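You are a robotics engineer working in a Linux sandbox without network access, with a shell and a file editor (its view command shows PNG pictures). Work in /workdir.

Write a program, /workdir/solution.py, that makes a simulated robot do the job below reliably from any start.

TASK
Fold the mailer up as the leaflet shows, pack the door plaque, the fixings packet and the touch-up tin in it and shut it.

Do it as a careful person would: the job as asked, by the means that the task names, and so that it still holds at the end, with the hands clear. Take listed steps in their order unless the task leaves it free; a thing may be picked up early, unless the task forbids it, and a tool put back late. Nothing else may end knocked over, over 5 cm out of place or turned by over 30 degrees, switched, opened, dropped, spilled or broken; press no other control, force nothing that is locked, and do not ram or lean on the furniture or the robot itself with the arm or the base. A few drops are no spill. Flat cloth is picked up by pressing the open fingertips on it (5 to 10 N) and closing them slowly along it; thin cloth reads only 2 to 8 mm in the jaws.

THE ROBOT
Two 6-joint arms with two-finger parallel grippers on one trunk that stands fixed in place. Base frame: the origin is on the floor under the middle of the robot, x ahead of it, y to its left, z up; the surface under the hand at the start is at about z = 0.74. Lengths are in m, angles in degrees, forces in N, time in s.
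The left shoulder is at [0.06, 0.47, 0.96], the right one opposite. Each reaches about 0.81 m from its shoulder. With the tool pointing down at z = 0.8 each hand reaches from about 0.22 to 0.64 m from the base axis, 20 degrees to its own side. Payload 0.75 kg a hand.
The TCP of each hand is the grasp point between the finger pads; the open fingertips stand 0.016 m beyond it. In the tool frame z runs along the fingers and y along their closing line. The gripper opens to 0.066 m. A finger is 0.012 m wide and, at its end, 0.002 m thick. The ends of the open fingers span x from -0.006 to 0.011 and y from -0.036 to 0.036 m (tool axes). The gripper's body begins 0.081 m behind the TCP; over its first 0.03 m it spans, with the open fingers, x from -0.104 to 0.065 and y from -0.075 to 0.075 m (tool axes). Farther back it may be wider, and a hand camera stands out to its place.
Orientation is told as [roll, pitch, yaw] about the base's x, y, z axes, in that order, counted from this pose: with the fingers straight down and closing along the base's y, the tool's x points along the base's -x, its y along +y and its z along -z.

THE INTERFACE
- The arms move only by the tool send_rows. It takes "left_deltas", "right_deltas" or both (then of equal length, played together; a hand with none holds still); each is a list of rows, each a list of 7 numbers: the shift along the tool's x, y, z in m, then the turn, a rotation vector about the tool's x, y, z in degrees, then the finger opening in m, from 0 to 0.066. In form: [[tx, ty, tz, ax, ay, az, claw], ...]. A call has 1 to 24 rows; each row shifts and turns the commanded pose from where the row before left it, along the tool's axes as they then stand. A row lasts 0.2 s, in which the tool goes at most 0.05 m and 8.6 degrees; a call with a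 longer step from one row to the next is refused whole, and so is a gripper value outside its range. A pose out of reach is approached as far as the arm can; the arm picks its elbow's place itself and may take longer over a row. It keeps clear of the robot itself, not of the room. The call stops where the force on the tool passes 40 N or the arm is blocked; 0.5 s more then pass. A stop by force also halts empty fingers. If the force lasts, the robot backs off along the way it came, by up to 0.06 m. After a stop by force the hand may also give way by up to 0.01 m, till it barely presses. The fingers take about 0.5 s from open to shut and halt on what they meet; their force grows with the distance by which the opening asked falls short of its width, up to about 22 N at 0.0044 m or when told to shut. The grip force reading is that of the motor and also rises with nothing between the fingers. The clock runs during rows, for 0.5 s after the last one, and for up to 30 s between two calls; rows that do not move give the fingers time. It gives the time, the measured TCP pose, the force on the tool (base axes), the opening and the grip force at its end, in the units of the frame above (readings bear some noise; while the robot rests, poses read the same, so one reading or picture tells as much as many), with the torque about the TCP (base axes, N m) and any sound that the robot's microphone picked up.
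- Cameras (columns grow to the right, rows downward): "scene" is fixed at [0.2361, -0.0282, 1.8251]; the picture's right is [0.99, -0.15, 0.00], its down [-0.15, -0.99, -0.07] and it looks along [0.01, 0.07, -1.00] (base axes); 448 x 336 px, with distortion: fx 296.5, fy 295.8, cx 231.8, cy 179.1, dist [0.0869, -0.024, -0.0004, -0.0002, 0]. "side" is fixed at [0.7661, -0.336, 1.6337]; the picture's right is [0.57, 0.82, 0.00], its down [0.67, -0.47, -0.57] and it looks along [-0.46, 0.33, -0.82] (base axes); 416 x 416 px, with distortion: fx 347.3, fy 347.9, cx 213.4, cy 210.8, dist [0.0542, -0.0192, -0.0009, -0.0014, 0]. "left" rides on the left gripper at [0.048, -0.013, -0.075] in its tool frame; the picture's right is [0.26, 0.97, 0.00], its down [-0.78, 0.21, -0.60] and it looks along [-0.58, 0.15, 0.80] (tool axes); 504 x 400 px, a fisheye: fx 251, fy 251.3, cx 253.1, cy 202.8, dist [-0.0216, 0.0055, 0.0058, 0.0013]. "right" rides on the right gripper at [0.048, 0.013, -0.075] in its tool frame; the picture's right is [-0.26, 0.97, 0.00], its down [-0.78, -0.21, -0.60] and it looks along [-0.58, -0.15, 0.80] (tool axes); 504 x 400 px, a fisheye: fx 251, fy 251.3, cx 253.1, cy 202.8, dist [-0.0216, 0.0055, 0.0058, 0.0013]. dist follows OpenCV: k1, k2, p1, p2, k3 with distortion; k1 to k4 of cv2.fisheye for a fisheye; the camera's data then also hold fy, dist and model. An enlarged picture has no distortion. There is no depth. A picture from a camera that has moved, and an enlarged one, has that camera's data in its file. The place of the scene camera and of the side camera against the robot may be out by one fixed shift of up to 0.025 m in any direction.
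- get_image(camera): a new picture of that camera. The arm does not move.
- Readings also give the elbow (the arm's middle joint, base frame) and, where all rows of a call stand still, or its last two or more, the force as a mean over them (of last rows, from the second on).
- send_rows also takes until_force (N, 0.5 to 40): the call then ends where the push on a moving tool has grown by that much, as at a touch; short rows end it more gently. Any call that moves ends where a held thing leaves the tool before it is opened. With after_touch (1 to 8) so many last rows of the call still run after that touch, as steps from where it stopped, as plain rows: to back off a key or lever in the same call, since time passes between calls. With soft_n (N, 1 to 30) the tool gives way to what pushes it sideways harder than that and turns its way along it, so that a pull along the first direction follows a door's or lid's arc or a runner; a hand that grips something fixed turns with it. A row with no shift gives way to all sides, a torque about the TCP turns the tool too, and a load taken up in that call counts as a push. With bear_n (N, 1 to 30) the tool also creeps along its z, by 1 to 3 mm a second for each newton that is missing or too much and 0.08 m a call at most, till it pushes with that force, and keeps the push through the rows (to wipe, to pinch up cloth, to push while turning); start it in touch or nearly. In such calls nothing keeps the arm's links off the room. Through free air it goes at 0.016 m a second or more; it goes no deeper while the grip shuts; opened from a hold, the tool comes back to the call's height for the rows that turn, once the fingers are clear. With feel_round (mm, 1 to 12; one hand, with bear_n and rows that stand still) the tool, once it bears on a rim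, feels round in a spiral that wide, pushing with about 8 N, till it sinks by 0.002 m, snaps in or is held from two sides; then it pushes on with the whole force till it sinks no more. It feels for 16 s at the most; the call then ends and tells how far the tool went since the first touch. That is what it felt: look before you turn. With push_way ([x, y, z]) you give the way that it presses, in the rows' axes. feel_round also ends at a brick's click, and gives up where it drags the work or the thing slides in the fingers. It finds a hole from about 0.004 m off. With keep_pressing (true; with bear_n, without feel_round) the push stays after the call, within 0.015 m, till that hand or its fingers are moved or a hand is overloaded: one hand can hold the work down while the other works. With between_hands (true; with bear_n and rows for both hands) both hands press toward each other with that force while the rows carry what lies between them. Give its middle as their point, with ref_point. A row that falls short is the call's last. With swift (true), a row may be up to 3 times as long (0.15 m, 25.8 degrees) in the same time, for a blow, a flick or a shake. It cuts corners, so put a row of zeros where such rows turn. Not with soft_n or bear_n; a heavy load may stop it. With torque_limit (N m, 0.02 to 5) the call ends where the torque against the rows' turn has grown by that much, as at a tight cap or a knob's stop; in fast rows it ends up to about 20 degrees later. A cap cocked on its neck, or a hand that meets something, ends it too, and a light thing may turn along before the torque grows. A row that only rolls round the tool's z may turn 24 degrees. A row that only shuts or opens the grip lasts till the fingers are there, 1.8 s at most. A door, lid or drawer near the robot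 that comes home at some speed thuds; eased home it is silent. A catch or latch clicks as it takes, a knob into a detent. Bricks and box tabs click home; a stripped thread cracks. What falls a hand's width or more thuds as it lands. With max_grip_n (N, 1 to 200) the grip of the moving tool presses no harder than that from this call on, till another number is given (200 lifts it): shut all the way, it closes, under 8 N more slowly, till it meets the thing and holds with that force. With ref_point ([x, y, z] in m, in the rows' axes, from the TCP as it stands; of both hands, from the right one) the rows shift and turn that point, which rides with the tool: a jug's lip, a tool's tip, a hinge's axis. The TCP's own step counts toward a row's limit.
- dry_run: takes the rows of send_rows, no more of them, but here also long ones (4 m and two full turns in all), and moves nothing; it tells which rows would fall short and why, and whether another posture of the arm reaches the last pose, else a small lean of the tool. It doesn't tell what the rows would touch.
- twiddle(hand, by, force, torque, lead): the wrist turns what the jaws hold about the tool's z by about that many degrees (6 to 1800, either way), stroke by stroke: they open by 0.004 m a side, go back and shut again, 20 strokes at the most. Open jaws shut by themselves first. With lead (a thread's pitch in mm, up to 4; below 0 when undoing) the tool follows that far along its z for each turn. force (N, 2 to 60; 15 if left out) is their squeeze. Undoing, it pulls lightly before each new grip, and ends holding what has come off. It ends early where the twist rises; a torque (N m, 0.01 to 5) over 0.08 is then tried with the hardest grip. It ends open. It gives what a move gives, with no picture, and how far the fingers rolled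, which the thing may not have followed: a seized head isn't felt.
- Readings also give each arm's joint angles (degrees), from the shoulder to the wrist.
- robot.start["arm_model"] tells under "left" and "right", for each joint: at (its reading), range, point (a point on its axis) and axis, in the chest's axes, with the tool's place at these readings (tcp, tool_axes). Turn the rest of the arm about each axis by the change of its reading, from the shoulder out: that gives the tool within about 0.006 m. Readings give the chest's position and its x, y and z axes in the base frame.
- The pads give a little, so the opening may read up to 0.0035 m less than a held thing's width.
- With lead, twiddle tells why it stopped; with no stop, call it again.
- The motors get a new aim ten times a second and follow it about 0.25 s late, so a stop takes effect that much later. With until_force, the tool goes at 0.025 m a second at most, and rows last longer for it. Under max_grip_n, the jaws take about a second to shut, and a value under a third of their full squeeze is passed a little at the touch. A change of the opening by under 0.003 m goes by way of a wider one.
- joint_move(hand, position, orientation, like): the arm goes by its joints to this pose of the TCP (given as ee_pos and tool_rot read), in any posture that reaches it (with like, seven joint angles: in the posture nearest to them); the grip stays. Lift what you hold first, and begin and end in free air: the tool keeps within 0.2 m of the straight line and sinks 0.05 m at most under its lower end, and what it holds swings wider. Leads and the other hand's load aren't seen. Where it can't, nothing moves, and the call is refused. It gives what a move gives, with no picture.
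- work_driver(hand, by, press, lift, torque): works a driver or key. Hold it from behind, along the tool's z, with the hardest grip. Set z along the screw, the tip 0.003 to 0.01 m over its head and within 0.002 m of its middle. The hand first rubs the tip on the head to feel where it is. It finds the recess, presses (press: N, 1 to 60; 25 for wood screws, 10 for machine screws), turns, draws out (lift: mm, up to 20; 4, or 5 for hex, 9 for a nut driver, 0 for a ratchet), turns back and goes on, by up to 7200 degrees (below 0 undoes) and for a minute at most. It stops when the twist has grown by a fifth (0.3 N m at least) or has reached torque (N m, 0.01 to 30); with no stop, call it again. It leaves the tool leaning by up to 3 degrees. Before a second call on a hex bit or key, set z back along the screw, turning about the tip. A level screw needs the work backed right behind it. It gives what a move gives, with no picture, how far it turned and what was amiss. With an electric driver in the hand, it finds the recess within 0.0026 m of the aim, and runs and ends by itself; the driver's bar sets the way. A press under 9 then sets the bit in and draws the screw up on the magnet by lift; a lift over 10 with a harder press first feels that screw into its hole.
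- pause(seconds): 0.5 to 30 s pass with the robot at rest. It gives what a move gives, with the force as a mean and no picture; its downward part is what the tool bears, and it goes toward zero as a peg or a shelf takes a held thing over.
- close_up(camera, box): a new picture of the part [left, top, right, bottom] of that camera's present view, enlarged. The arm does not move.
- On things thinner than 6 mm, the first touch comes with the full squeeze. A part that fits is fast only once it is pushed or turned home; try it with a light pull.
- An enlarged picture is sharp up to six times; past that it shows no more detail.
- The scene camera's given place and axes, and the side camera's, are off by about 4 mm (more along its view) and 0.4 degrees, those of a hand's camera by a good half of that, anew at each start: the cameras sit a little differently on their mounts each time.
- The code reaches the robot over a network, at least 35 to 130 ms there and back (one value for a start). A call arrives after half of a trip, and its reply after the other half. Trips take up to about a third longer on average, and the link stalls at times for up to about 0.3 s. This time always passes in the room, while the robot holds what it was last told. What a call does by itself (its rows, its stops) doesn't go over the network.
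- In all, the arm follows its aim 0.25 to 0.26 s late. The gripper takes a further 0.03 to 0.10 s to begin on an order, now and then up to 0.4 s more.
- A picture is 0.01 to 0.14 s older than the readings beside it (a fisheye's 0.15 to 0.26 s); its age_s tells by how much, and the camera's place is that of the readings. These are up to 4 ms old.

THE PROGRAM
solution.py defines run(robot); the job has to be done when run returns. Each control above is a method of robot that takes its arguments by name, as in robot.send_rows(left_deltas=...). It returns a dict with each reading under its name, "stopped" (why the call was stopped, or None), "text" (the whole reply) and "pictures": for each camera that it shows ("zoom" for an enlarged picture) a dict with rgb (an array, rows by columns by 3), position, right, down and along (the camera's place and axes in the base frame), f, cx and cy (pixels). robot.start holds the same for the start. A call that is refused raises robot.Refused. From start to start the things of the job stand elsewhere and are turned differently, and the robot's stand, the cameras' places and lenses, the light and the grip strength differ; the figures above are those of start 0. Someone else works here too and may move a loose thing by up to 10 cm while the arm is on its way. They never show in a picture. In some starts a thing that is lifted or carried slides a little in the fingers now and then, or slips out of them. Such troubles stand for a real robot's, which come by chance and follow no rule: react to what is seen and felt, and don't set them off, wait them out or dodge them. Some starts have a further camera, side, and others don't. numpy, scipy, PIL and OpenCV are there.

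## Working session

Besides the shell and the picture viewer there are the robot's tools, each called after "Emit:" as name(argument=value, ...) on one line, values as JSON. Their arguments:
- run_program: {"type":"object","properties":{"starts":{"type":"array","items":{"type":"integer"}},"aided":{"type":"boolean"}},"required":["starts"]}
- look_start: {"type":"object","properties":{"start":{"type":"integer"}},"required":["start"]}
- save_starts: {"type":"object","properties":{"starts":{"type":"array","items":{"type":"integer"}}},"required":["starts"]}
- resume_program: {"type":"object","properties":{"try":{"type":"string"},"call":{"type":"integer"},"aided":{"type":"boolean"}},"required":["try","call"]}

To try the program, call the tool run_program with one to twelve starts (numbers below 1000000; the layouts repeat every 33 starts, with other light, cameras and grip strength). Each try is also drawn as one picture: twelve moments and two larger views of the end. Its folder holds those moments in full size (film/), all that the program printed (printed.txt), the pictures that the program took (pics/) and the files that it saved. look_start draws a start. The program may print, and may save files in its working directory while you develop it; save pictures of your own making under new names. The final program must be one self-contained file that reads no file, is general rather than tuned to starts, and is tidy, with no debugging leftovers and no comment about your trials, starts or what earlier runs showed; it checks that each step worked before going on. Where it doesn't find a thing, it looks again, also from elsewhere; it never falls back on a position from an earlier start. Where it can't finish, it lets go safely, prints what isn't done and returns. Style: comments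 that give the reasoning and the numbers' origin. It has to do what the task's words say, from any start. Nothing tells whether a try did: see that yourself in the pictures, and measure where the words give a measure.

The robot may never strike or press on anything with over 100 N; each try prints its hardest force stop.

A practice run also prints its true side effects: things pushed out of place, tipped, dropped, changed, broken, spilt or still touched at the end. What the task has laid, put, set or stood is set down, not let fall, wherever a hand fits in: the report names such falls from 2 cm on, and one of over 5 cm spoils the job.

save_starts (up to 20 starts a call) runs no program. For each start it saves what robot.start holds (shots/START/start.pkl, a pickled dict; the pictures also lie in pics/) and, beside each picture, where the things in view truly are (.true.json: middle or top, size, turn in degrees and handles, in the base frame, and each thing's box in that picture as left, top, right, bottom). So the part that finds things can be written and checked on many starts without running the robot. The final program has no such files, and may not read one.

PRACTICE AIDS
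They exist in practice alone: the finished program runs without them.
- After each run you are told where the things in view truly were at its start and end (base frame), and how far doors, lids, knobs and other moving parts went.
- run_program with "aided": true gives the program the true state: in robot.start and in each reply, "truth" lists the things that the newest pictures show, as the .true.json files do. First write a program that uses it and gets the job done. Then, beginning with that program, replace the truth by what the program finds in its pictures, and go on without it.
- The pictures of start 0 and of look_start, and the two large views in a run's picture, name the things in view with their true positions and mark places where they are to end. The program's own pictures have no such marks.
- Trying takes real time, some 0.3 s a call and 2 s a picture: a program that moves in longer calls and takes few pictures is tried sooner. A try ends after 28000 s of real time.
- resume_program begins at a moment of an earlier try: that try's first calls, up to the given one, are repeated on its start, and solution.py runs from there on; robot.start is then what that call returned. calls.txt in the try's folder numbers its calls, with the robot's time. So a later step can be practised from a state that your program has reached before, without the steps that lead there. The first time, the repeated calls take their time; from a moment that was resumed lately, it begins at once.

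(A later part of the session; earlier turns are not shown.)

```bash
cd /workdir; cat src/p4_poses.py
```

```text
# ------------------------------------------------------- hand poses, all in the mailer's own frame
# The leans and contact points were chosen with a model of the gripper so that its body clears the
# card, the table, the robot's stand and the other hand, and the wrist stays away from its straight pose.

# Spring of each crease in N m per radian, from the force it takes to bend it.
WALL, EAR, SIDE_WALL, INNER_WALL, LID, TUCK, WING = 0.48, 0.16, 0.29, 0.27, 0.44, 0.42, 0.26
# The outermost corners of the gripper's body in the tool's frame: rail, camera and motor.
GRIPPER = np.array([(x, s * y, z) for s in (1, -1) for x, y, z in
                    ((20, 73, -72), (-20, 73, -72), (65, 27, -64), (-104, 23, -84), (-104, 23, -135))]) / 1000
UPRIGHT = 84        # the ears let the front and back wall lean out to this angle


def moment(spring, angle, most=0.0):
    """What holds a crease at an angle, in N mm. It keeps 0.58 of the most that it was bent beyond 5 degrees."""
    return 1000 * max(0.0, spring * np.radians(angle - 0.58 * (max(most, angle, 5) - 5)))


def way(tip, z, y, grip=0.0, finger=0, push=(0, 0, 0)):
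    """The waypoint that puts a fingertip (+1 or -1 along y; 0 between them) at `tip`. The grip is in mm."""
    R = frame(z, y)
    return Way(np.array(tip, float) - R @ (1000 * TIP + [0, finger * grip / 2, 0]), R, grip / 1000, np.array(push, float))


def leaning(lean, azimuth, roll=0):
    """Tool z and y of a hand that leans toward an azimuth. With no roll it closes across the lean, camera up."""
    z = -np.array([sin(lean) * cos(azimuth), sin(lean) * sin(azimuth), cos(lean)])
    return z, turn(z, roll) @ [sin(azimuth), -cos(azimuth), 0]


def shifted(w, *by):
    return w._replace(p=w.p + by, push=np.zeros(3))


def pushing(w, force):
    return w._replace(push=np.array(force, float))


def shut(w):
    return w._replace(grip=0.0)


def swung(w, axis, degrees, about):
    Q = turn(axis, degrees)
    return w._replace(p=about + Q @ (w.p - about), R=Q @ w.R)


def drag_tip(hand, Y, z, force=0):
    """Shut fingers on a flat side wall."""
    s = SIDE[hand]
    return way((110 * s, Y, z), leaning(15, 90 - 90 * s)[0], -EX, push=(0, 0, -force))


def floor_tip(z, force=0):
    """The left hand pins the floor next to the back wall's crease."""
    return way((54, 38, z), leaning(30, 215)[0], (-0.6, 0.8, 0), push=(0, 0, -force))


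def lid_tip(z, force=0):
    """The left hand pins the lid, in line with the push on the right wing."""
    return way((-50, 176, z), *leaning(30, 215), push=(0, 0, -force))


def wing_end(wing, gap, dig=0, up=0, z=None):
    """A right fingertip `gap` off the outer edge of the right wing; it pushes `dig` N into that edge."""
    Q = turn(-EY, wing)
    tip = Q @ [55.3 + gap, 0, -1] + [82, 179, 1.5]
    tip[2] = tip[2] if z is None else z
    return way(tip, leaning(10, 0)[0], -EX, 40, -1, Q @ [-dig, 0, up])


def wing_edge(back, gap, lean, up=0, z=None, depth=-1):
    """A right fingertip `gap` off the slanting rear edge of that wing, as the back crease stands at `back`."""
    Q, outward = turn(EX, back), unit([0.348, 0.937, 0])
    tip = Q @ (np.array([110, 152.6, depth]) + gap * outward) + [0, 54, 1.5]
    tip[2] = tip[2] if z is None else z
    return way(tip, leaning(lean, 69.6)[0], -outward, 40, -1, up * Q[:, 2])


def back_fork(back, X=75, r=56, depth=-1.5, grip=36, load=0):
    """The right hand's lower finger under the back wall's right corner, r from its crease."""
    Q = turn(EX, back)
    swing, rise = np.interp(back, [20, 62], [27, 35]), np.interp(back, [15, 28, 40, 50, 62], [25, 20, 10, 3, -2])
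    z = -Q @ [cos(swing) * cos(rise), sin(swing) * cos(rise), sin(rise)]
    return way(Q @ [X, r, depth] + [0, 54, 1.5], z, -Q[:, 2], grip, 1, Q[:, 2] * load * moment(WALL, back, 45) / r)


def back_pinch(back, down=0, pitch=0):
    """The same fingers shut on that corner; the floor is tipped up by `pitch` about the front crease."""
    w = shifted(shut(back_fork(back, grip=3)), 0, 108 * (cos(pitch) - 1), 108 * sin(pitch))
    return pushing(w, (0, 0, -down))


def front_tip(z, force=0):
    """The left hand pins the flat front wall."""
    return way((-25, -91, z), *leaning(29, 186, 35), push=(0, 0, -force))


OVER_CORNER = way((-120, -70, 140), *leaning(25, 190, 50), 40)     # between the left hand's poses at that wall and at its ear


def front_finger(front, most=0, gap=0):
    """The left hand's near finger behind the front wall; `most` is its largest angle, on the way back."""
    t = np.interp(max(front, most - 25), [40, 110, 155], [0, 0.35, 1])
    pitch = 8 + 16 * t
    Q, face = turn(EX, pitch) @ turn(EY, -5 - 17 * t), pitch + 6       # a finger's inner face slants by 6 degrees
    along, normal = np.array([0, -cos(front), sin(front)]), np.array([0, sin(front), cos(front)])
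    if front < 90 - face:       # the wall's edge slides on the finger's face, 11 mm from its end
        tip = 65 * along - 1.5 * normal + [0, 11 * sin(face) - gap, -11 * cos(face)]
    else:                       # the fingertip slides on the wall
        tip = 54 * along - (2 + gap) * normal
    friction = 0 if most else np.interp(front, [40, 70, 110, 130], [0, 0.4, 0.4, 0])
    force = (gap == 0) * moment(WALL, front, max(most, 60)) / 54 * (normal - friction * along)
    return way(tip + [25, -54, 1.5], -Q[:, 2], Q[:, 1], np.interp(max(front, most), [45, 120], [66, 30]), -1, force)


class Flap:
    """An ear or wing on its crease, for a hand that comes from the side with one finger to push it.

    The other finger ends up behind the wall that carries the flap, so the last of the bend is a pinch.
    """

    def __init__(self, hand, hinge, along, inward, swing, rise, finger, spring, height, levers, free_wall=False):
        self.out, self.hinge, self.along, self.inward = SIDE[hand] * EX, hinge, along, inward
        self.z = inward * sin(rise) - (self.out * cos(swing) + along * sin(swing)) * cos(rise)
        self.finger, self.spring, self.height, self.levers, self.free_wall = finger, spring, height, levers, free_wall

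    def at(self, out, higher, inward, grip, push=(0, 0, 0)):
        tip = self.hinge + out * self.out + (self.height + higher) * self.along + inward * self.inward
        return way(tip, self.z, self.finger * self.inward, grip, self.finger, push)

    def climb(self, angle):
        """A free wall would tip inward at first, and the flap's lower edge would catch on the floor. The finger
        climbs meanwhile, so that its friction carries the flap; later on that would bend the wall outward."""
        return self.free_wall * np.interp(angle, [-10, 80, 130], [-14, -2, -4])

    def bent(self, angle, load=1.0):
        """`load` is the share of the flap's spring that the finger must give toward the inside; 0 on the way back."""
        r = np.interp(angle, [100, 140], self.levers)
        out, inward = r * cos(angle) + 1.5 * sin(angle), r * sin(angle) - 1.5 * cos(angle)
        force = moment(self.spring, angle) / r * np.interp(angle, [100, 130, 150], [1, 0.6, 0.6]) * (load > 0)
        # The other finger passes the wall's edge well clear of it, then comes in to back the wall.
        grip = np.interp(angle, [102, 126], [self.levers[0] + 22, inward + 2])
        return self.at(out, self.climb(angle if load else 130), inward - self.free_wall * np.interp(angle, [90, 130], [0, 3]), grip,
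                       force * (load * max(cos(angle), 0) * self.inward - sin(angle) * self.out))


def ear_flap(hand, wall, angle):
    s = 1 if wall == "back" else -1
    along, inward = np.array([0, s * cos(angle), sin(angle)]), np.array([0, -s * sin(angle), cos(angle)])
    swing, rise = (29, -5) if wall == "back" else (40, -9)
    free = (hand, wall) == ("left", "front")        # the other hand or the finished left side holds the others' walls
    return Flap(hand, np.array([SIDE[hand] * 89.9, 54 * s, 1.5]), along, inward, swing, rise, SIDE[hand] * s, EAR, 30,
                (35, 32) if free else (39, 27.5), free)


def lid_axes(lid, back=UPRIGHT):
    """The lid's crease, and the directions along the lid and out of its inner face."""
    a = back + lid
    return np.array([0, 54 + 65 * cos(back), 1.5 + 65 * sin(back)]), np.array([0, cos(a), sin(a)]), np.array([0, -sin(a), cos(a)])


def wing_flap(hand, lid):
    hinge, along, inward = lid_axes(lid)
    return Flap(hand, hinge + 82 * SIDE[hand] * EX, along, inward, 25, -5, -SIDE[hand], WING, 60, (42, 30.5))


def side_finger(hand, X, z, lean, grip, Y, forward=0, push=(0, 0)):
    """The inner finger's tip on a hand's own side; X, lean and push[0] count outward."""
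    s = SIDE[hand]
    Q = turn(EY, s * lean) @ turn(EX, forward)
    return way((s * X, Y, z), -Q[:, 2], -Q[:, 0], grip, s, (s * push[0], 0, push[1]))


def side_chain(outer, rolled, r):
    """A point r along the outside of the inner wall (X, z), and the force there that holds all three creases.

    The two creases of the narrow top share the angle `rolled` evenly.
    """
    d = np.array([[cos(a), sin(a)] for a in (outer, outer + rolled / 2, outer + rolled)])
    first = np.array([93.3, 1.5])
    last = first + 65 * d[0] + 6.9 * d[1]
    p = last + r * d[2] + 1.5 * np.array([d[2, 1], -d[2, 0]])
    levers = [[-(p - c)[1], (p - c)[0]] for c in (first, last)]
    return p, np.linalg.lstsq(levers, [moment(SIDE_WALL, outer), moment(INNER_WALL, rolled / 2)], rcond=0.15)[0]


def side_push(hand, outer, rolled, lean, grip, Y, forward=0):
    """The finger lifts the side wall: first with its 26 degree outer face under the edge, then with its tip."""
    face = 116 - lean
    if outer + rolled < face:
        edge, force = side_chain(outer, rolled, 65)
        tip = edge - [32 * cos(face) + 1, 32 * sin(face)]
    else:
        tip, force = side_chain(outer, rolled, 33)
    return side_finger(hand, *tip, lean, grip, Y, forward, force)


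def side_roll(hand, rolled, r, lean):
    """The inner finger rolls the inner wall down while the outer finger backs the upright outer wall."""
    tip, force = side_chain(90, rolled, r)
    return side_finger(hand, *tip, lean, (95.3 - tip[0]) / cos(lean), -19, 17, (0, min(force[1], 0)))


def side_pinch(hand, grip, down=0, z=30, Y=-6, forward=30, lean=0):
    """The fingers astride a rolled side wall, which is 9 mm thick."""
    gap = max(grip, 9)
    return side_finger(hand, 90.3 - gap / 2, z, lean, gap, Y, forward, (0, -down))._replace(grip=grip / 1000)


def tuck_fork(lid, tuck, grip=20, lead=0, off=0, load=0):
    """The right hand's fingers astride the tuck's right edge, turned ahead of it by `lead`."""
    hinge, along, inward = lid_axes(lid)
    z = -(cos(85) * EZ + sin(85) * EX)
    tip = hinge + 104.7 * along + 24 * lid_axes(lid + tuck)[1] + 58 * EX - off * z
    return way(tip, z, -lid_axes(lid + tuck + lead)[2], grip, 0, -load * inward)


def inside_tip(z, force=0):
    """The right hand pins the floor of the folded mailer, with its camera between the wings."""
    Q = turn(EX, 14) @ turn(EY, 10)
    return way((12, -2, z), -Q[:, 2], -Q[:, 0], push=(0, 0, -force))


def watching(hand):
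    """High beside the folded mailer, where the hand's camera sees the lid's far half against the table."""
    return way((180 * SIDE[hand], 0, 255), *leaning(30, 90 - 95 * SIDE[hand]), 66)


def on_wall(z, force=0):
    """The right hand's shut fingers lie across the top of the right wall, in front of the wing's path."""
    return way((82, -42, z), *leaning(52, -4), push=(0, 0, -force))


def over_lid(lid, radius):
    """The left hand astride the tuck, its far fingertip in the lid's plane and `radius` from the lid's crease."""
    (hinge, along, _), Q = lid_axes(lid), turn(EX, np.interp(lid, [0, 35], [4, -8])) @ turn(EY, -44)
    return way(hinge + radius * along + 3 * EZ, -Q[:, 2], Q[:, 1], 66, 1)


def closing_hand(tip, pitch, lean, push):
    """The open left hand over the lid with its near fingertip at `tip`."""
    Q = turn(EX, pitch) @ turn(EY, -lean)
    return way(tip, -Q[:, 2], Q[:, 1], 66, -1, push)


def on_tuck(lid, tuck, pitch, lean, load=1.0, gap=0, extra=0):
    """That fingertip 47 mm along the tuck, with the force that holds both the tuck's and the lid's crease."""
    (hinge, along, _), (_, onward, inward) = lid_axes(lid), lid_axes(lid + tuck)
    levers = [[-v[2], v[1]] for v in (47 * onward, 104.7 * along + 47 * onward)]
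    force = np.linalg.solve(levers, [moment(TUCK, tuck, 82.6), moment(LID, max(lid, 12))])
    w = closing_hand(hinge + 20 * EX + 104.7 * along + 47 * onward - (2 + gap) * inward, pitch, lean, load * np.r_[0, force] + extra)
    corner = 4.7 * w.R[:, 0] * np.sign(w.R[:, 0] @ inward)      # the lower corner of the fingertip touches
    return w._replace(p=w.p - corner)


def backstop(gap, X=28):
    """The right hand's shut fingers behind the back wall."""
    return way((X, 66 + gap, 56), *leaning(55, 24))


def grasp(lean, cant, z, grip):
    """In an item's own frame: fingers across its width, their ends z above its foot + 6 mm."""
    Q = turn(EX, cant) @ turn(EY, lean)
    return way((0, 0, 6 + z), -Q[:, 2], Q[:, 1], grip)
```

```bash
cd /workdir; cat src/p1_base.py; cat dv.py
```

```text
"""Fold the mailer as its leaflet shows, pack the three things in it and shut it.

Card springs back, so each crease is bent beyond its final angle while the other hand holds the
mailer. Between the steps a model of the mailer (its place and hinge angles) is fitted to the
pictures; this aims the next step and tells whether the last one worked.

The mailer's frame is in mm: X to the right, Y from the front wall toward the lid, z up, with the
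origin under the middle of the floor. The base frame is in m. Angles are in degrees unless they
belong to a joint, a rotation vector or a yaw.
"""
import time
from collections import namedtuple
from contextlib import contextmanager, suppress

import cv2
import numpy as np
from scipy.optimize import least_squares
from scipy.spatial.transform import Rotation

HANDS = ("left", "right")
SIDE = {"left": -1, "right": 1}             # sign of X on each hand's side of the mailer
TABLE = 0.74
MAX_OPEN = 0.066
R_DOWN = np.diag([-1.0, 1.0, -1.0])         # tool axes at roll = pitch = yaw = 0
TIP = np.array([0.003, 0.0, 0.0163])        # middle of the shut fingers' end, in the tool frame
EX, EY, EZ = np.eye(3)

# A waypoint: TCP, tool axes, opening (None keeps it) and the force that the fingertips shall give.
Way = namedtuple("Way", "p R grip push", defaults=(None, np.zeros(3)))


class Trouble(Exception):
    """A step did not work."""


class Blocked(Trouble):
    """The robot stopped a move because the hand met something."""


# ---------------------------------------------------------------------------------- geometry

def rot(v):
    return cv2.Rodrigues(np.asarray(v, float))[0]


def turn(axis, degrees):
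    return rot(axis * np.radians(degrees))


def rotvec(R):
    return Rotation.from_matrix(R).as_rotvec()


def unit(v):
    return np.asarray(v, float) / np.linalg.norm(v)


def cos(degrees):
    return np.cos(np.radians(degrees))


def sin(degrees):
    return np.sin(np.radians(degrees))


def frame(z, y):
    """Tool axes with the fingers along z, closing as nearly along y as they can."""
    z = unit(z)
    y = unit(np.asarray(y, float) - z * np.dot(y, z))
    return np.stack([np.cross(y, z), y, z], 1)


def project(cam, points):
    """Pixels of points in the base frame."""
    d = np.atleast_2d(points) - cam["position"]
    x, y, z = d @ cam["right"], d @ cam["down"], d @ cam["along"]
    if cam.get("model") == "fisheye":
        r = np.hypot(x, y) + 1e-12
        a = np.minimum(np.arctan2(r, z), 1.5)
        scale = a * (1 + a * a * np.polyval(cam["dist"][::-1], a * a)) / r
        u, v = x * scale, y * scale
    else:
        u, v = x / np.maximum(z, 1e-3), y / np.maximum(z, 1e-3)
        if cam.get("model") == "radial":
            k1, k2, p1, p2, k3 = cam["dist"]
            r2 = np.minimum(u * u + v * v, 1.5)
            s = 1 + k1 * r2 + k2 * r2**2 + k3 * r2**3
            u, v = (u * s + 2 * p1 * u * v + p2 * (r2 + 2 * u * u),
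                    v * s + p1 * (r2 + 2 * v * v) + 2 * p2 * u * v)
    return np.stack([cam["f"] * u + cam["cx"], cam.get("fy", cam["f"]) * v + cam["cy"]], 1)


def carried(cam, R, t):
    """The camera after the rigid motion x -> R x + t."""
    return dict(cam, position=R @ cam["position"] + t, **{k: R @ cam[k] for k in ("right", "down", "along")})


def nudged(cam, x, about=None):
    """The camera turned by x[:3] about a point (its own place, if none) and shifted by x[3:]."""
    about = cam["position"] if about is None else about
    R = rot(x[:3])
    return carried(cam, R, about - R @ about + x[3:])


class Place:
    """A frame that lies on the table; its own coordinates are in mm."""

    def __init__(self, x, y, yaw):
        self.xyr = np.array([x, y, yaw], float)
        self.origin, self.yaw, self.R = np.array([x, y, TABLE]), yaw, rot([0, 0, yaw])

    def point(self, local):
        return self.origin + np.asarray(local, float) @ self.R.T / 1000

    def local(self, point):
        return (point - self.origin) @ self.R * 1000

    def world(self, w):
        return w and Way(self.point(w.p), self.R @ w.R, w.grip, self.R @ w.push)

    def own(self, w):
        return Way(self.local(w.p), self.R.T @ w.R, w.grip, self.R.T @ w.push)

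    def path(self, goal, step):
        """Places from here to the goal; a point 0.15 m off the origin goes about `step` each time."""
        d = goal.xyr - self.xyr
        n = 1 + int(max(np.hypot(*d[:2]), 0.15 * abs(d[2])) / step)
        return [Place(*(self.xyr + d * (i + 1) / n)) for i in range(n)]

    def near(self, other, distance, degrees):
        d = other.xyr - self.xyr
        return np.hypot(*d[:2]) < distance and abs(d[2]) < np.radians(degrees)


# -------------------------------------------------------------------------------------- arms

JOINTS = [0, 1, 3, 4, 5, 6]                 # the third of the seven readings is no real joint
# Measured on the joints: how far each trails its aim when last driven down or up (friction and
# sag), and its stiffness in N m per radian, which turns a wanted force into an offset of the aim.
LAG = np.radians([[-0.15, -1.85, -0.3, -0.1, -0.3, -0.3], [0.15, 0.25, 0.65, 0.3, 0.1, 0.1]])
STIFFNESS = np.array([140.0, 170, 250, 70, 100, 30])


class Arm:
    """One arm: where it truly is, and which rows bring it to a wanted pose."""

    # Spread of the errors in `self.errors`: six joint zeros, shift (3) and tilt (2) of the arm's
    # foot, turn (3) and shift (3) of the camera on its mount.
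    SPREAD = np.r_[0.03, 0.02, 0.02, 0.07, 0.07, 0.05, [0.01] * 3, [0.002] * 2, [0.003] * 3, [0.0025] * 3]

    def __init__(self, name, start):
        model = start["arm_model"][name]
        chest, axes = np.array(start["chest position"]), np.array(start["chest axes"]).T
        self.name = name
        self.at = np.radians(model["at"])[JOINTS]
        self.limits = np.radians(model["range"])[JOINTS]
        self.axes = [axes @ unit(model["axis"][j]) for j in JOINTS]
        self.points = [chest + axes @ model["point"][j] for j in JOINTS]
        self.tcp = chest + axes @ model["tcp"]
        self.tool = Rotation.from_matrix(axes @ np.array(model["tool_axes"]).T).as_matrix()
        self.errors = np.zeros(len(self.SPREAD))
        self.lag = LAG.copy()
        self.read(start)
        self.resync()
        self.grip = min(self.opening, MAX_OPEN)

    def nominal(self, q):
        """TCP, tool axes and Jacobian as the robot itself reckons them."""
        R, t, axes, points = np.eye(3), np.zeros(3), [], []
        for axis, point, angle in zip(self.axes, self.points, q - self.at):
            axis, point = R @ axis, R @ point + t
            Q = rot(axis * angle)
            R, t = Q @ R, Q @ (t - point) + point
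            axes.append(axis)
            points.append(point)
        p = R @ self.tcp + t
        return p, R @ self.tool, np.vstack([np.transpose(axes), np.cross(axes, p - np.array(points)).T])

    def actual(self, q, errors=None):
        """The same with the arm's errors taken into account."""
        e = self.errors if errors is None else errors
        p, R, J = self.nominal(q + e[:6])
        Q = rot([e[9], e[10], 0])
        return self.points[1] + Q @ (p - self.points[1]) + e[6:9], Q @ R, J

    def solve(self, p, R, q, model=None):
        """Joint angles near q for a pose, or None."""
        for _ in range(40):
            p1, R1, J = (model or self.actual)(q)
            e = np.r_[rotvec(R @ R1.T), p - p1]
            if np.abs(e).max() < 1e-5:
                return q
            dq = np.linalg.solve(J.T @ J + 1e-6 * np.eye(6), J.T @ e)
            q = q + dq * min(1, 0.3 / np.abs(dq).max())
        return None

    def posture(self, p, R):
        """Joint angles for a pose with the wrist bent the usual way, wherever the arm is now."""
        for wrist in ([0, 0], [0.8, -0.5], [-0.8, -0.5]):
            q = self.solve(p, R, self.at + [0, 0.3, 0, *wrist, 0])
            if q is not None:
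                if np.sin(q[4]) < 0:
                    q = q + [0, 0, 0, np.pi, -2 * q[4], np.pi]
                return (q + np.pi) % (2 * np.pi) - np.pi
        return None

    def allows(self, q, margin=0.0):
        return q is not None and np.all(q > self.limits[:, 0] + margin) and np.all(q < self.limits[:, 1] - margin)

    def read(self, reply):
        R = Rotation.from_euler("xyz", reply[self.name + "_tool_rot"], degrees=True).as_matrix() @ R_DOWN
        self.reading = (np.array(reply[self.name + "_ee_pos"]), R)
        self.opening = reply[self.name + "_opening"]
        # The pose is told more finely than the joint angles, so these are refined from it.
        q = np.radians(reply[self.name + "_joint angles"])[JOINTS]
        fine = self.solve(*self.reading, q, self.nominal)
        self.q = fine if fine is not None and np.abs(fine - q).max() < 0.01 else q

    def resync(self):
        """After a stop the robot goes on from the measured pose."""
        self.aim, self.goal_q = self.reading, self.q.copy()
        self.sense, self.bend, self.push = np.zeros(6), np.zeros(6), np.zeros(3)
        self.lead, self.scale = np.zeros(6), np.ones(6)

    @property
    def pose(self):
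        return Way(*self.actual(self.q)[:2], self.opening)

    @property
    def goal(self):
        return Way(*self.actual(self.goal_q)[:2], self.grip, self.push)

    def mounted(self, cam):
        """The data of a picture just taken, in the tool's frame."""
        p, R = self.reading
        return carried(cam, R.T, -R.T @ p)

    def camera(self, mounted, q=None, errors=None):
        """Where the hand's camera truly is."""
        e = self.errors if errors is None else errors
        p, R, _ = self.actual(self.q if q is None else q, e)
        return carried(nudged(mounted, e[11:]), R, p)

    def row(self, q, grip, push):
        """The row that brings the joints to q: it aims past q by their lag and by the push."""
        _, R, J = self.nominal(q)
        bend = J.T @ np.r_[np.cross(R @ TIP, push), push] / STIFFNESS
        self.sense = np.clip(self.sense + (q + bend - self.goal_q - self.bend) / np.radians(0.15), -1, 1)
        self.goal_q, self.grip, self.push, self.bend = q, grip, push, bend
        self.scale[1] = np.hypot(*(self.aim[0] - self.points[1])[:2]) / 0.5        # the shoulder's lag grows with the reach
        self.lead = self.scale * (self.lag[0] + (self.lag[1] - self.lag[0]) * (self.sense + 1) / 2)
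        (p0, R0), self.aim = self.aim, self.nominal(q + bend + self.lead)[:2]
        return np.r_[R0.T @ (self.aim[0] - p0), np.degrees(rotvec(R0.T @ self.aim[1])), grip]

    def learn(self, joints, gain):
        """Correct the lag of these joints toward what they show now, after a move in free air."""
        shown = (self.goal_q + self.lead - self.q) / self.scale
        for j in np.flatnonzero(joints & (np.abs(self.sense) > 0.99)):
            side = int(self.sense[j] > 0)
            self.lag[side, j] += gain * np.clip(shown[j] - self.lag[side, j], -0.015, 0.015)
        self.lag = np.clip(self.lag, LAG - 0.025, LAG + 0.025)
        self.lag[1] = np.maximum(self.lag[1], self.lag[0] + 0.4 * (LAG[1] - LAG[0]))


class Body:
    """Moves both arms along waypoints in the base frame. A waypoint None waits for one row."""

    def __init__(self, robot):
        self.robot = robot
        self.arm = {h: Arm(h, robot.start) for h in HANDS}
        self.clicks, self.just_moved = 0, False

    def take(self, reply):
        self.just_moved = True
        for arm in self.arm.values():
            arm.read(reply)
        self.clicks += sum(line.count("click") for line in reply["text"].split("\n") if "heard" in line)
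        return reply

    def pause(self, seconds):
        self.take(self.robot.pause(seconds=seconds))

    def move(self, ways, step=0.025, free=False):
        """Go in straight lines; the hands pass their n-th waypoints together."""
        now = {h: self.arm[h].goal for h in ways}
        q = {h: self.arm[h].goal_q for h in ways}
        plan = {h: [] for h in ways}
        for i in range(max(map(len, ways.values()))):
            to = {h: (w[i] if i < len(w) else None) or now[h] for h, w in ways.items()}
            spin = {h: rotvec(now[h].R.T @ to[h].R) for h in ways}
            # At most `step`, 6.5 degrees and 3 N a row.
            n = int(np.ceil(max(max(1, np.linalg.norm(to[h].p - now[h].p) / step, np.degrees(np.linalg.norm(spin[h])) / 6.5,
                                    np.linalg.norm(to[h].push - now[h].push) / 3) for h in ways) - 1e-3))
            for h in ways:
                a, b = now[h], to[h]
                now[h] = b = b._replace(grip=a.grip if b.grip is None else min(b.grip, MAX_OPEN))
                for t in np.arange(1, n + 1) / n:
                    q[h] = self.arm[h].solve(a.p + (b.p - a.p) * t, a.R @ rot(spin[h] * t), q[h])
                    if not self.arm[h].allows(q[h]):
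                        raise Trouble(f"the {h} hand cannot reach {np.round(b.p, 3)}")
                    plan[h].append((q[h], b.grip, a.push + (b.push - a.push) * t))
        self.send(plan, free)

    def travel(self, ways, straight=False):
        """Go evenly in the joints through free air, so that the wrist unwinds on the way.

        With `straight` the TCP keeps to straight lines meanwhile.
        """
        now = {h: (self.arm[h].goal_q, self.arm[h].grip) for h in ways}
        plan = {h: [] for h in ways}
        for i in range(max(map(len, ways.values()))):
            to = dict(now)
            for h, w in ways.items():
                if i < len(w) and w[i]:
                    q = self.arm[h].posture(w[i].p, w[i].R)
                    if not self.arm[h].allows(q):
                        raise Trouble(f"the {h} hand cannot reach {np.round(w[i].p, 3)}")
                    to[h] = (q, now[h][1] if w[i].grip is None else w[i].grip)
            n = 1 + int(max(np.max(np.degrees(np.abs(to[h][0] - now[h][0])) / [4, 4, 5, 8, 7, 8]) for h in ways))
            for h in ways:
                arm, first, last = self.arm[h], now[h][0], to[h][0]
                for t in np.arange(1, n + 1) / n:
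                    q = first + (last - first) * t
                    if straight:
                        level = arm.solve(arm.actual(first)[0] * (1 - t) + arm.actual(last)[0] * t, arm.actual(q)[1], q)
                        q = level if arm.allows(level) and np.abs(level - q).max() < 0.5 else q
                    plan[h].append((q, to[h][1], np.zeros(3)))
            now = to
        self.send(plan)

    def send(self, plan, free=False, eased=0):
        """Play a plan: for each hand a list of (joint angles, opening, push)."""
        before = {h: self.arm[h].q for h in plan}
        rows, owner = {h: [] for h in plan}, []
        for i, steps in enumerate(zip(*plan.values())):
            new = [self.arm[h].row(*s) for h, s in zip(plan, steps)]
            # A change of lag or push can lengthen a row beyond 0.05 m or 8.6 degrees; split it then.
            n = 1 + int(max(max(np.linalg.norm(d[:3]) / 0.048, np.linalg.norm(d[3:6]) / 8.4) for d in new))
            owner += [i] * n
            for h, d in zip(plan, new):
                rows[h] += [np.r_[d[:3] @ rot(np.radians(d[3:6]) * k / n) / n, d[3:6] / n, d[6]].tolist() for k in range(n)]
        for k in range(0, len(owner), 24):
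            reply = self.take(self.robot.send_rows(**{h + "_deltas": rows[h][k:k + 24] for h in rows}))
            if reply["stopped"] or "out of reach" in reply["text"]:
                return self.go_on(plan, owner[k:], reply, eased)
        if free:
            for h, steps in plan.items():
                last = steps[-1][0] - (steps[-2][0] if len(steps) > 1 else before[h])
                self.arm[h].learn((np.abs(self.arm[h].q - before[h]) > np.radians(0.3)) & (np.abs(last) > np.radians(0.1)), 0.4)

    def go_on(self, plan, owner, reply, eased):
        """Finish a plan that was stopped for a harmless reason, or raise Trouble."""
        held = {h: (a.goal_q, a.grip, a.push) for h, a in self.arm.items()}
        for arm in self.arm.values():
            arm.resync()
        why = reply["stopped"] or "out of reach"
        if "stopped in row " not in reply["text"]:
            raise Blocked(why)
        first = owner[int(reply["text"].split("stopped in row ")[1].split()[0]) - 1]
        count = len(next(iter(plan.values())))
        rest = {h: plan[h][first:] if h in plan else [held[h]] * (count - first) for h in HANDS}
        # Card that springs out of the fingers ends the call too; the steps' own checks judge that.
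        if "left the tool" in reply["text"]:
            return self.send(rest, eased=eased)
        # The force reading holds the joints' friction, so a wanted push alone can trip the 40 N stop.
        if eased < 2 and max(np.linalg.norm(steps[0][2]) for steps in rest.values()) > 8:
            return self.send({h: [(q, g, 0.75 * f) for q, g, f in steps] for h, steps in rest.items()}, eased=eased + 1)
        raise Blocked(why)

    def error(self, hand):
        return self.arm[hand].pose.p - self.arm[hand].goal.p

    def settle(self, *hands):
        """In free air, bring the hands to within 1 mm of their goals."""
        lags = {h: self.arm[h].lag.copy() for h in hands}
        for _ in range(4):
            late = [self.arm[h] for h in hands if np.linalg.norm(self.error(h)) > 0.001]
            if not late:
                return
            for arm in late:
                e = arm.goal_q - arm.q
                off = np.abs(e) > np.radians([0.05, 0.05, 0.08, 0.15, 0.12, 0.3])
                arm.learn(off, 0.9)
                arm.sense = np.where(off, np.sign(e), arm.sense)
            self.send({arm.name: [(arm.goal_q, arm.grip, arm.push)] * 2 for arm in late})
        for h in hands:
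            if np.linalg.norm(self.error(h)) > 0.004:       # it leans on something, which says nothing of its lag
                self.arm[h].lag = lags[h]
"""development wrapper: logs estimates against the truth, saves pictures and checkpoints"""
import sys,os,glob,pickle,time,traceback,inspect; sys.path.insert(0,'/workdir')
import prog
from prog import *
np.set_printoptions(precision=1,suppress=True,linewidth=220)
NAME={'front wall':'front','back wall':'back','lid':'lid','tuck flap':'tuck'}
for h in HANDS:
    for a,b in(('outer wall','outer'),('wall top','top'),('inner wall','inner'),('back ear','back ear'),('front ear','front ear'),('lid wing','wing')): NAME[f'{h} {a}']=f'{h} {b}'
def short(k): return k if ' ' not in k else k[0].upper()+''.join(w[0] for w in k.split()[1:])
LOC=pickle.load(open('/workdir/cache/loc.pkl','rb'))
OLD={'front':'front','back':'back','lid':'lid','tuck':'tuck'}
for h,n in(('left','L'),('right','R')):
    for a,b in(('outer','outer'),('top','top'),('inner','inner'),('back ear','earB'),('front ear','earF'),('wing','wing')): OLD[f'{h} {a}']=b+n
def tang(T): return {NAME[n[7:]]:t['now'] for n,t in T.items() if 'now' in t}
def tplace(T,last):
    now=tang(T); F=folded(dict(last,**now)); A,W=[],[]
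    if 'mailer' in T: A.append([0,0]); W.append(T['mailer']['centre'][:2])
    for n,t in T.items():
        if 'now' not in t: continue
        k=NAME[n[7:]]; j=k; ok=True
        while PANELS[j].parent: ok&=j in now; j=PANELS[j].parent
        if ok:
            for p,w in zip(LOC[OLD[k]],(t['centre'],t['pivot'])): A.append((F[k][0]@p+F[k][1])[:2]); W.append(w[:2])
    if not A or (len(A)<=3 and 'mailer' not in T): return None
    A=np.array(A)/1000; W=np.array(W); a,w=A-A.mean(0),W-W.mean(0)
    yaw=np.arctan2(np.sum(a[:,0]*w[:,1]-a[:,1]*w[:,0]),np.sum(a*w)) if len(A)>3 else np.radians(T['mailer']['yaw'])
    return Place(*(W.mean(0)-rot([0,0,yaw])[:2,:2]@A.mean(0)),yaw)
class Spy:
    def __init__(s,robot,n=0): s.__dict__.update(r=robot,n=n,start=robot.start,Refused=robot.Refused,T={},reply=None,wall={},now=0)
    def __getattr__(s,k):
        f=getattr(s.r,k)
        def g(**a):
            s.n+=1; t=time.time(); r=s.reply=f(**a); s.wall[k]=s.wall.get(k,0)+time.time()-t
            s.now=r.get('time',s.now)
            if k in('get_image','close_up'): s.T.update({t['name']:t for t in r.get('truth',[])})
            x=[l[:110] for l in r['text'].split('\n') if l.startswith(('stopped','heard')) or 'out of reach' in l]
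            if x: print('   >>',where(),s.now,x)
            s.live={t['name']:t for t in r.get('truth',[])}
            return r
        return g
def where():
    f=[x for x in inspect.stack(0) if x.filename.endswith('prog.py') and x.function not in('move','travel','send','go_on','<lambda>','<listcomp>','look','view','picture','look_widely','look_at_lid','settle','pause','bent_to','expect','guarded','suppose')]
    return f'{f[0].function}:{f[0].lineno}' if f else ''
def pack_cam(c): return dict(c,rgb=cv2.imencode('.png',c['rgb'])[1])
def unpack_cam(c): return dict(c,rgb=cv2.imdecode(c['rgb'],1))
VERBOSE={}
_take=Body.take
def take(b,reply):
    _take(b,reply); j=VERBOSE.get('job'); w=where()
    if j and any(w.startswith(k) for k in VERBOSE['in']):
        o=f'    {w} {reply["time"]:.0f}s'
        for h,a in b.arm.items():
            if h[0].upper() in VERBOSE['hands']:
                p,g=j.place.own(a.pose),j.place.own(a.goal); f=VERBOSE['finger']
                tip=p.p+p.R@(1000*TIP+[0,f*p.grip*500,0])
                o+=f' {h[0].upper()}{np.round(tip,1)} e{ints(p.p-g.p)} g{p.grip*1000:.1f} F{ints(np.array(reply[h+"_wrist_force"])@j.place.R)}'
        now=tang(b.robot.live); m=b.robot.live.get('mailer',{})
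        print(o,' '.join(f'{short(k)}={v:g}' for k,v in now.items() if short(k) in VERBOSE['keys']),f't{m["tilt"]}' if m.get('tilt') else '',(ints(np.array(m['centre'][:2])*1000)+str(m['yaw'])) if m else '')
    return reply
Body.take=take
FITS=[]
_track=prog.track
def track_(*a,**k):
    f=_track(*a,**k); FITS.append(f'sh{f.share:.2f}/{f.score:.0f}'+(f'@{f.angles["lid"]:.0f},{f.angles.get("tuck",0):.0f}' if 'lid' in a[3] else '')); return f
prog.track=track_
class Dev(Job):
    def look_at_lid(s,*g):
        s.robot.T.clear(); prior=(s.place,dict(s.angle),dict(lid=0,tuck=0),g); Job.look_at_lid(s,*g); s.record('lid',prior,3)
    def bring_lid_forward(s): Job.bring_lid_forward(s); save(s,'bring_lid_forward')
    use_truth=False; count=0; gauge=None; last={}; keep=True
    def picture(s,name,around=None):
        c=Job.picture(s,name,around); s.pics=getattr(s,'pics',[])[-3:]+[(name,pack_cam(c))]; return c
    def truth(s):
        T=s.robot.T; s.last=dict(s.last,**tang(T)); p=tplace(T,s.last)
        if p is None: return None
        if s.gauge is None: return p
        a,b=s.gauge; return Place(*b.point(a.local(p.origin))[:2],p.yaw+b.yaw-a.yaw)
    def record(s,kind,prior,n):
        s.count+=1; p=s.truth(); now=tang(s.robot.T); o=f'#{s.count} {where()} {s.robot.now:.0f}s'
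        if p:
            o+=f' moved{ints(np.r_[prior[0].local(p.origin)[:2],np.degrees(p.yaw-prior[0].yaw)])} err{np.r_[p.local(s.place.origin)[:2],np.degrees(s.place.yaw-p.yaw)]}'
            t=s.robot.T.get('mailer',{}).get('tilt'); o+=f' TILT{t}' if t else ''
            ch=prior[2] or {}
            o+=' '+' '.join(f'{short(k)}={v:.0f}({s.angle.get(k,0)-v:+.0f})' for k,v in now.items() if k in ch or abs(s.angle.get(k,0)-v)>5 or abs(v-prior[1].get(k,0))>5)
            if s.keep: pickle.dump(dict(kind=kind,where=where(),prior=prior,pics=s.pics[-n:],place=p,angles=dict(s.last),now=now,tilt=t,white=getattr(s,'white',None),arms={h:(a.q,a.opening,a.pose) for h,a in s.arm.items()}),open(f'look{s.count:03d}.pkl','wb'))
            if s.use_truth and s.gauge:
                s.place=p; s.angle=dict(s.angle,**{k:v for k,v in now.items() if k in s.angle})
        else:
            o+=f' at{ints(s.place.xyr*[1000,1000,57.3])} '+' '.join(f'{short(k)}={s.angle[k]:.0f}' for k in prior[2] or {})
            if s.keep: pickle.dump(dict(kind=kind,where=where(),prior=prior,pics=s.pics[-n:],place=s.place,angles=dict(s.angle),now={},tilt=0,white=getattr(s,'white',None)),open(f'look{s.count:03d}.pkl','wb'))
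        print(o,' '.join(FITS)); FITS.clear()
    def look(s,changed=None,**k):
        s.robot.T.clear(); prior=(s.place,dict(s.angle),changed,k); Job.look(s,changed,**k); s.record('look',prior,len(k.get('cameras','abc')))
    def look_widely(s,*a):
        s.robot.T.clear(); prior=(s.place,dict(s.angle),None,a); r=Job.look_widely(s,*a); s.record('wide',prior,1); return r
    def calibrate(s):
        ok=Job.calibrate(s); s.gauge=None; p=s.truth()
        if ok:
            print('gauge',p and (s.place.xyr-p.xyr)*[1000,1000,57.3],'scene',s.fixed['scene'][1]*np.repeat([57.3,1000],3))
            for h,a in s.arm.items(): print(' ',h,np.degrees(a.errors[:6]),a.errors[6:9]*1e3)
            s.gauge=p and (p,s.place)
        return ok
    def spot_item(s,item,views,*a,**k):
        r=Job.spot_item(s,item,views,*a,**k); t=s.robot.T.get(item.name); e=''; s.count+=1; p=None
        if t and s.gauge:
            g,b=s.gauge; p=Place(*b.point(g.local(np.array(t['centre'])))[:2],np.radians(t['yaw'])+b.yaw-g.yaw)
            if r[0]: e=(r[0].xyr-p.xyr)*[1000,1000,57.3]; e[2]=(e[2]+90)%180-90 if item.length>46 else 0
        if s.keep: pickle.dump(dict(kind='item',item=item,args=a,pics=s.pics[-1:],place=s.place,angles=dict(s.angle),truth=p,white=getattr(s,'white',None)),open(f'item{s.count:03d}.pkl','wb'))
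        print(f'#{s.count}',item.name[-6:],s.pics[-1][0],r[0] and ints(r[0].xyr*[1000,1000,57.3]),f'{r[1]:.2f}',e); return r
def ints(v): return str(np.round(v).astype(int).tolist()).replace(' ','')
def save(j,name):
    spy=j.robot; j.robot=j.body.robot=None; pickle.dump((j,spy.n,spy.start),open(f'ck_{name}.pkl','wb')); j.robot=j.body.robot=spy; print(f'== {name} {spy.n}')
def whites(resume):
    if not resume: return {}
    d=[pickle.load(open(f,'rb')) for f in sorted(glob.glob('/workdir/runs/%s*/look*.pkl'%resume))]; d=[x for x in d if x['kind']=='look'][0]
    return {n:View(unpack_cam(c),d['place'],d['angles'],(0,0)).white for n,c in d['pics'] if n in HANDS}
def play(robot,first=None,last=None,resume=None,use_truth=False,verbose='',hands='LR',finger=0,keys='',patch=None):
    names=' '.join(n for _,n in STEPS).split(); out=sys.stdout; sys.stdout=open('log.txt','w',1); end='ok'
    if resume:
        j,n,start=pickle.load(open(glob.glob('/workdir/runs/%s*/ck_%s.pkl'%(resume if isinstance(resume,str) else '%03d_'%resume,first))[0],'rb')); j.robot=j.body.robot=Spy(robot,n); j.robot.start=start; names=names[names.index(first.replace('bring_lid_forward','pack_items'))+1:]
    else: j=Dev(Spy(robot))
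    j.white=getattr(j,'white',None) or whites(resume); j.carrying=getattr(j,'carrying',None); j.body.just_moved=True
    j.use_truth=use_truth; t=time.time(); VERBOSE.update({'job':j,'in':verbose.split(),'hands':hands,'finger':finger,'keys':keys.split()})
    if patch: sys.stdout=out; return patch(j)
    try:
        for n in names:
            getattr(j,n)(); save(j,n)
            if n==last: break
    except Exception as e:
        end=f'FAILED in {n}: {e!r}'; print('FAILED',repr(e)); print(''.join(traceback.format_tb(e.__traceback__)[1:5]))
        for c in('scene',)+HANDS: j.picture(c,j.surroundings(.08))
    print('wall',round(time.time()-t),{k:round(v) for k,v in j.robot.wall.items()})

    sys.stdout=out; print(end)
```

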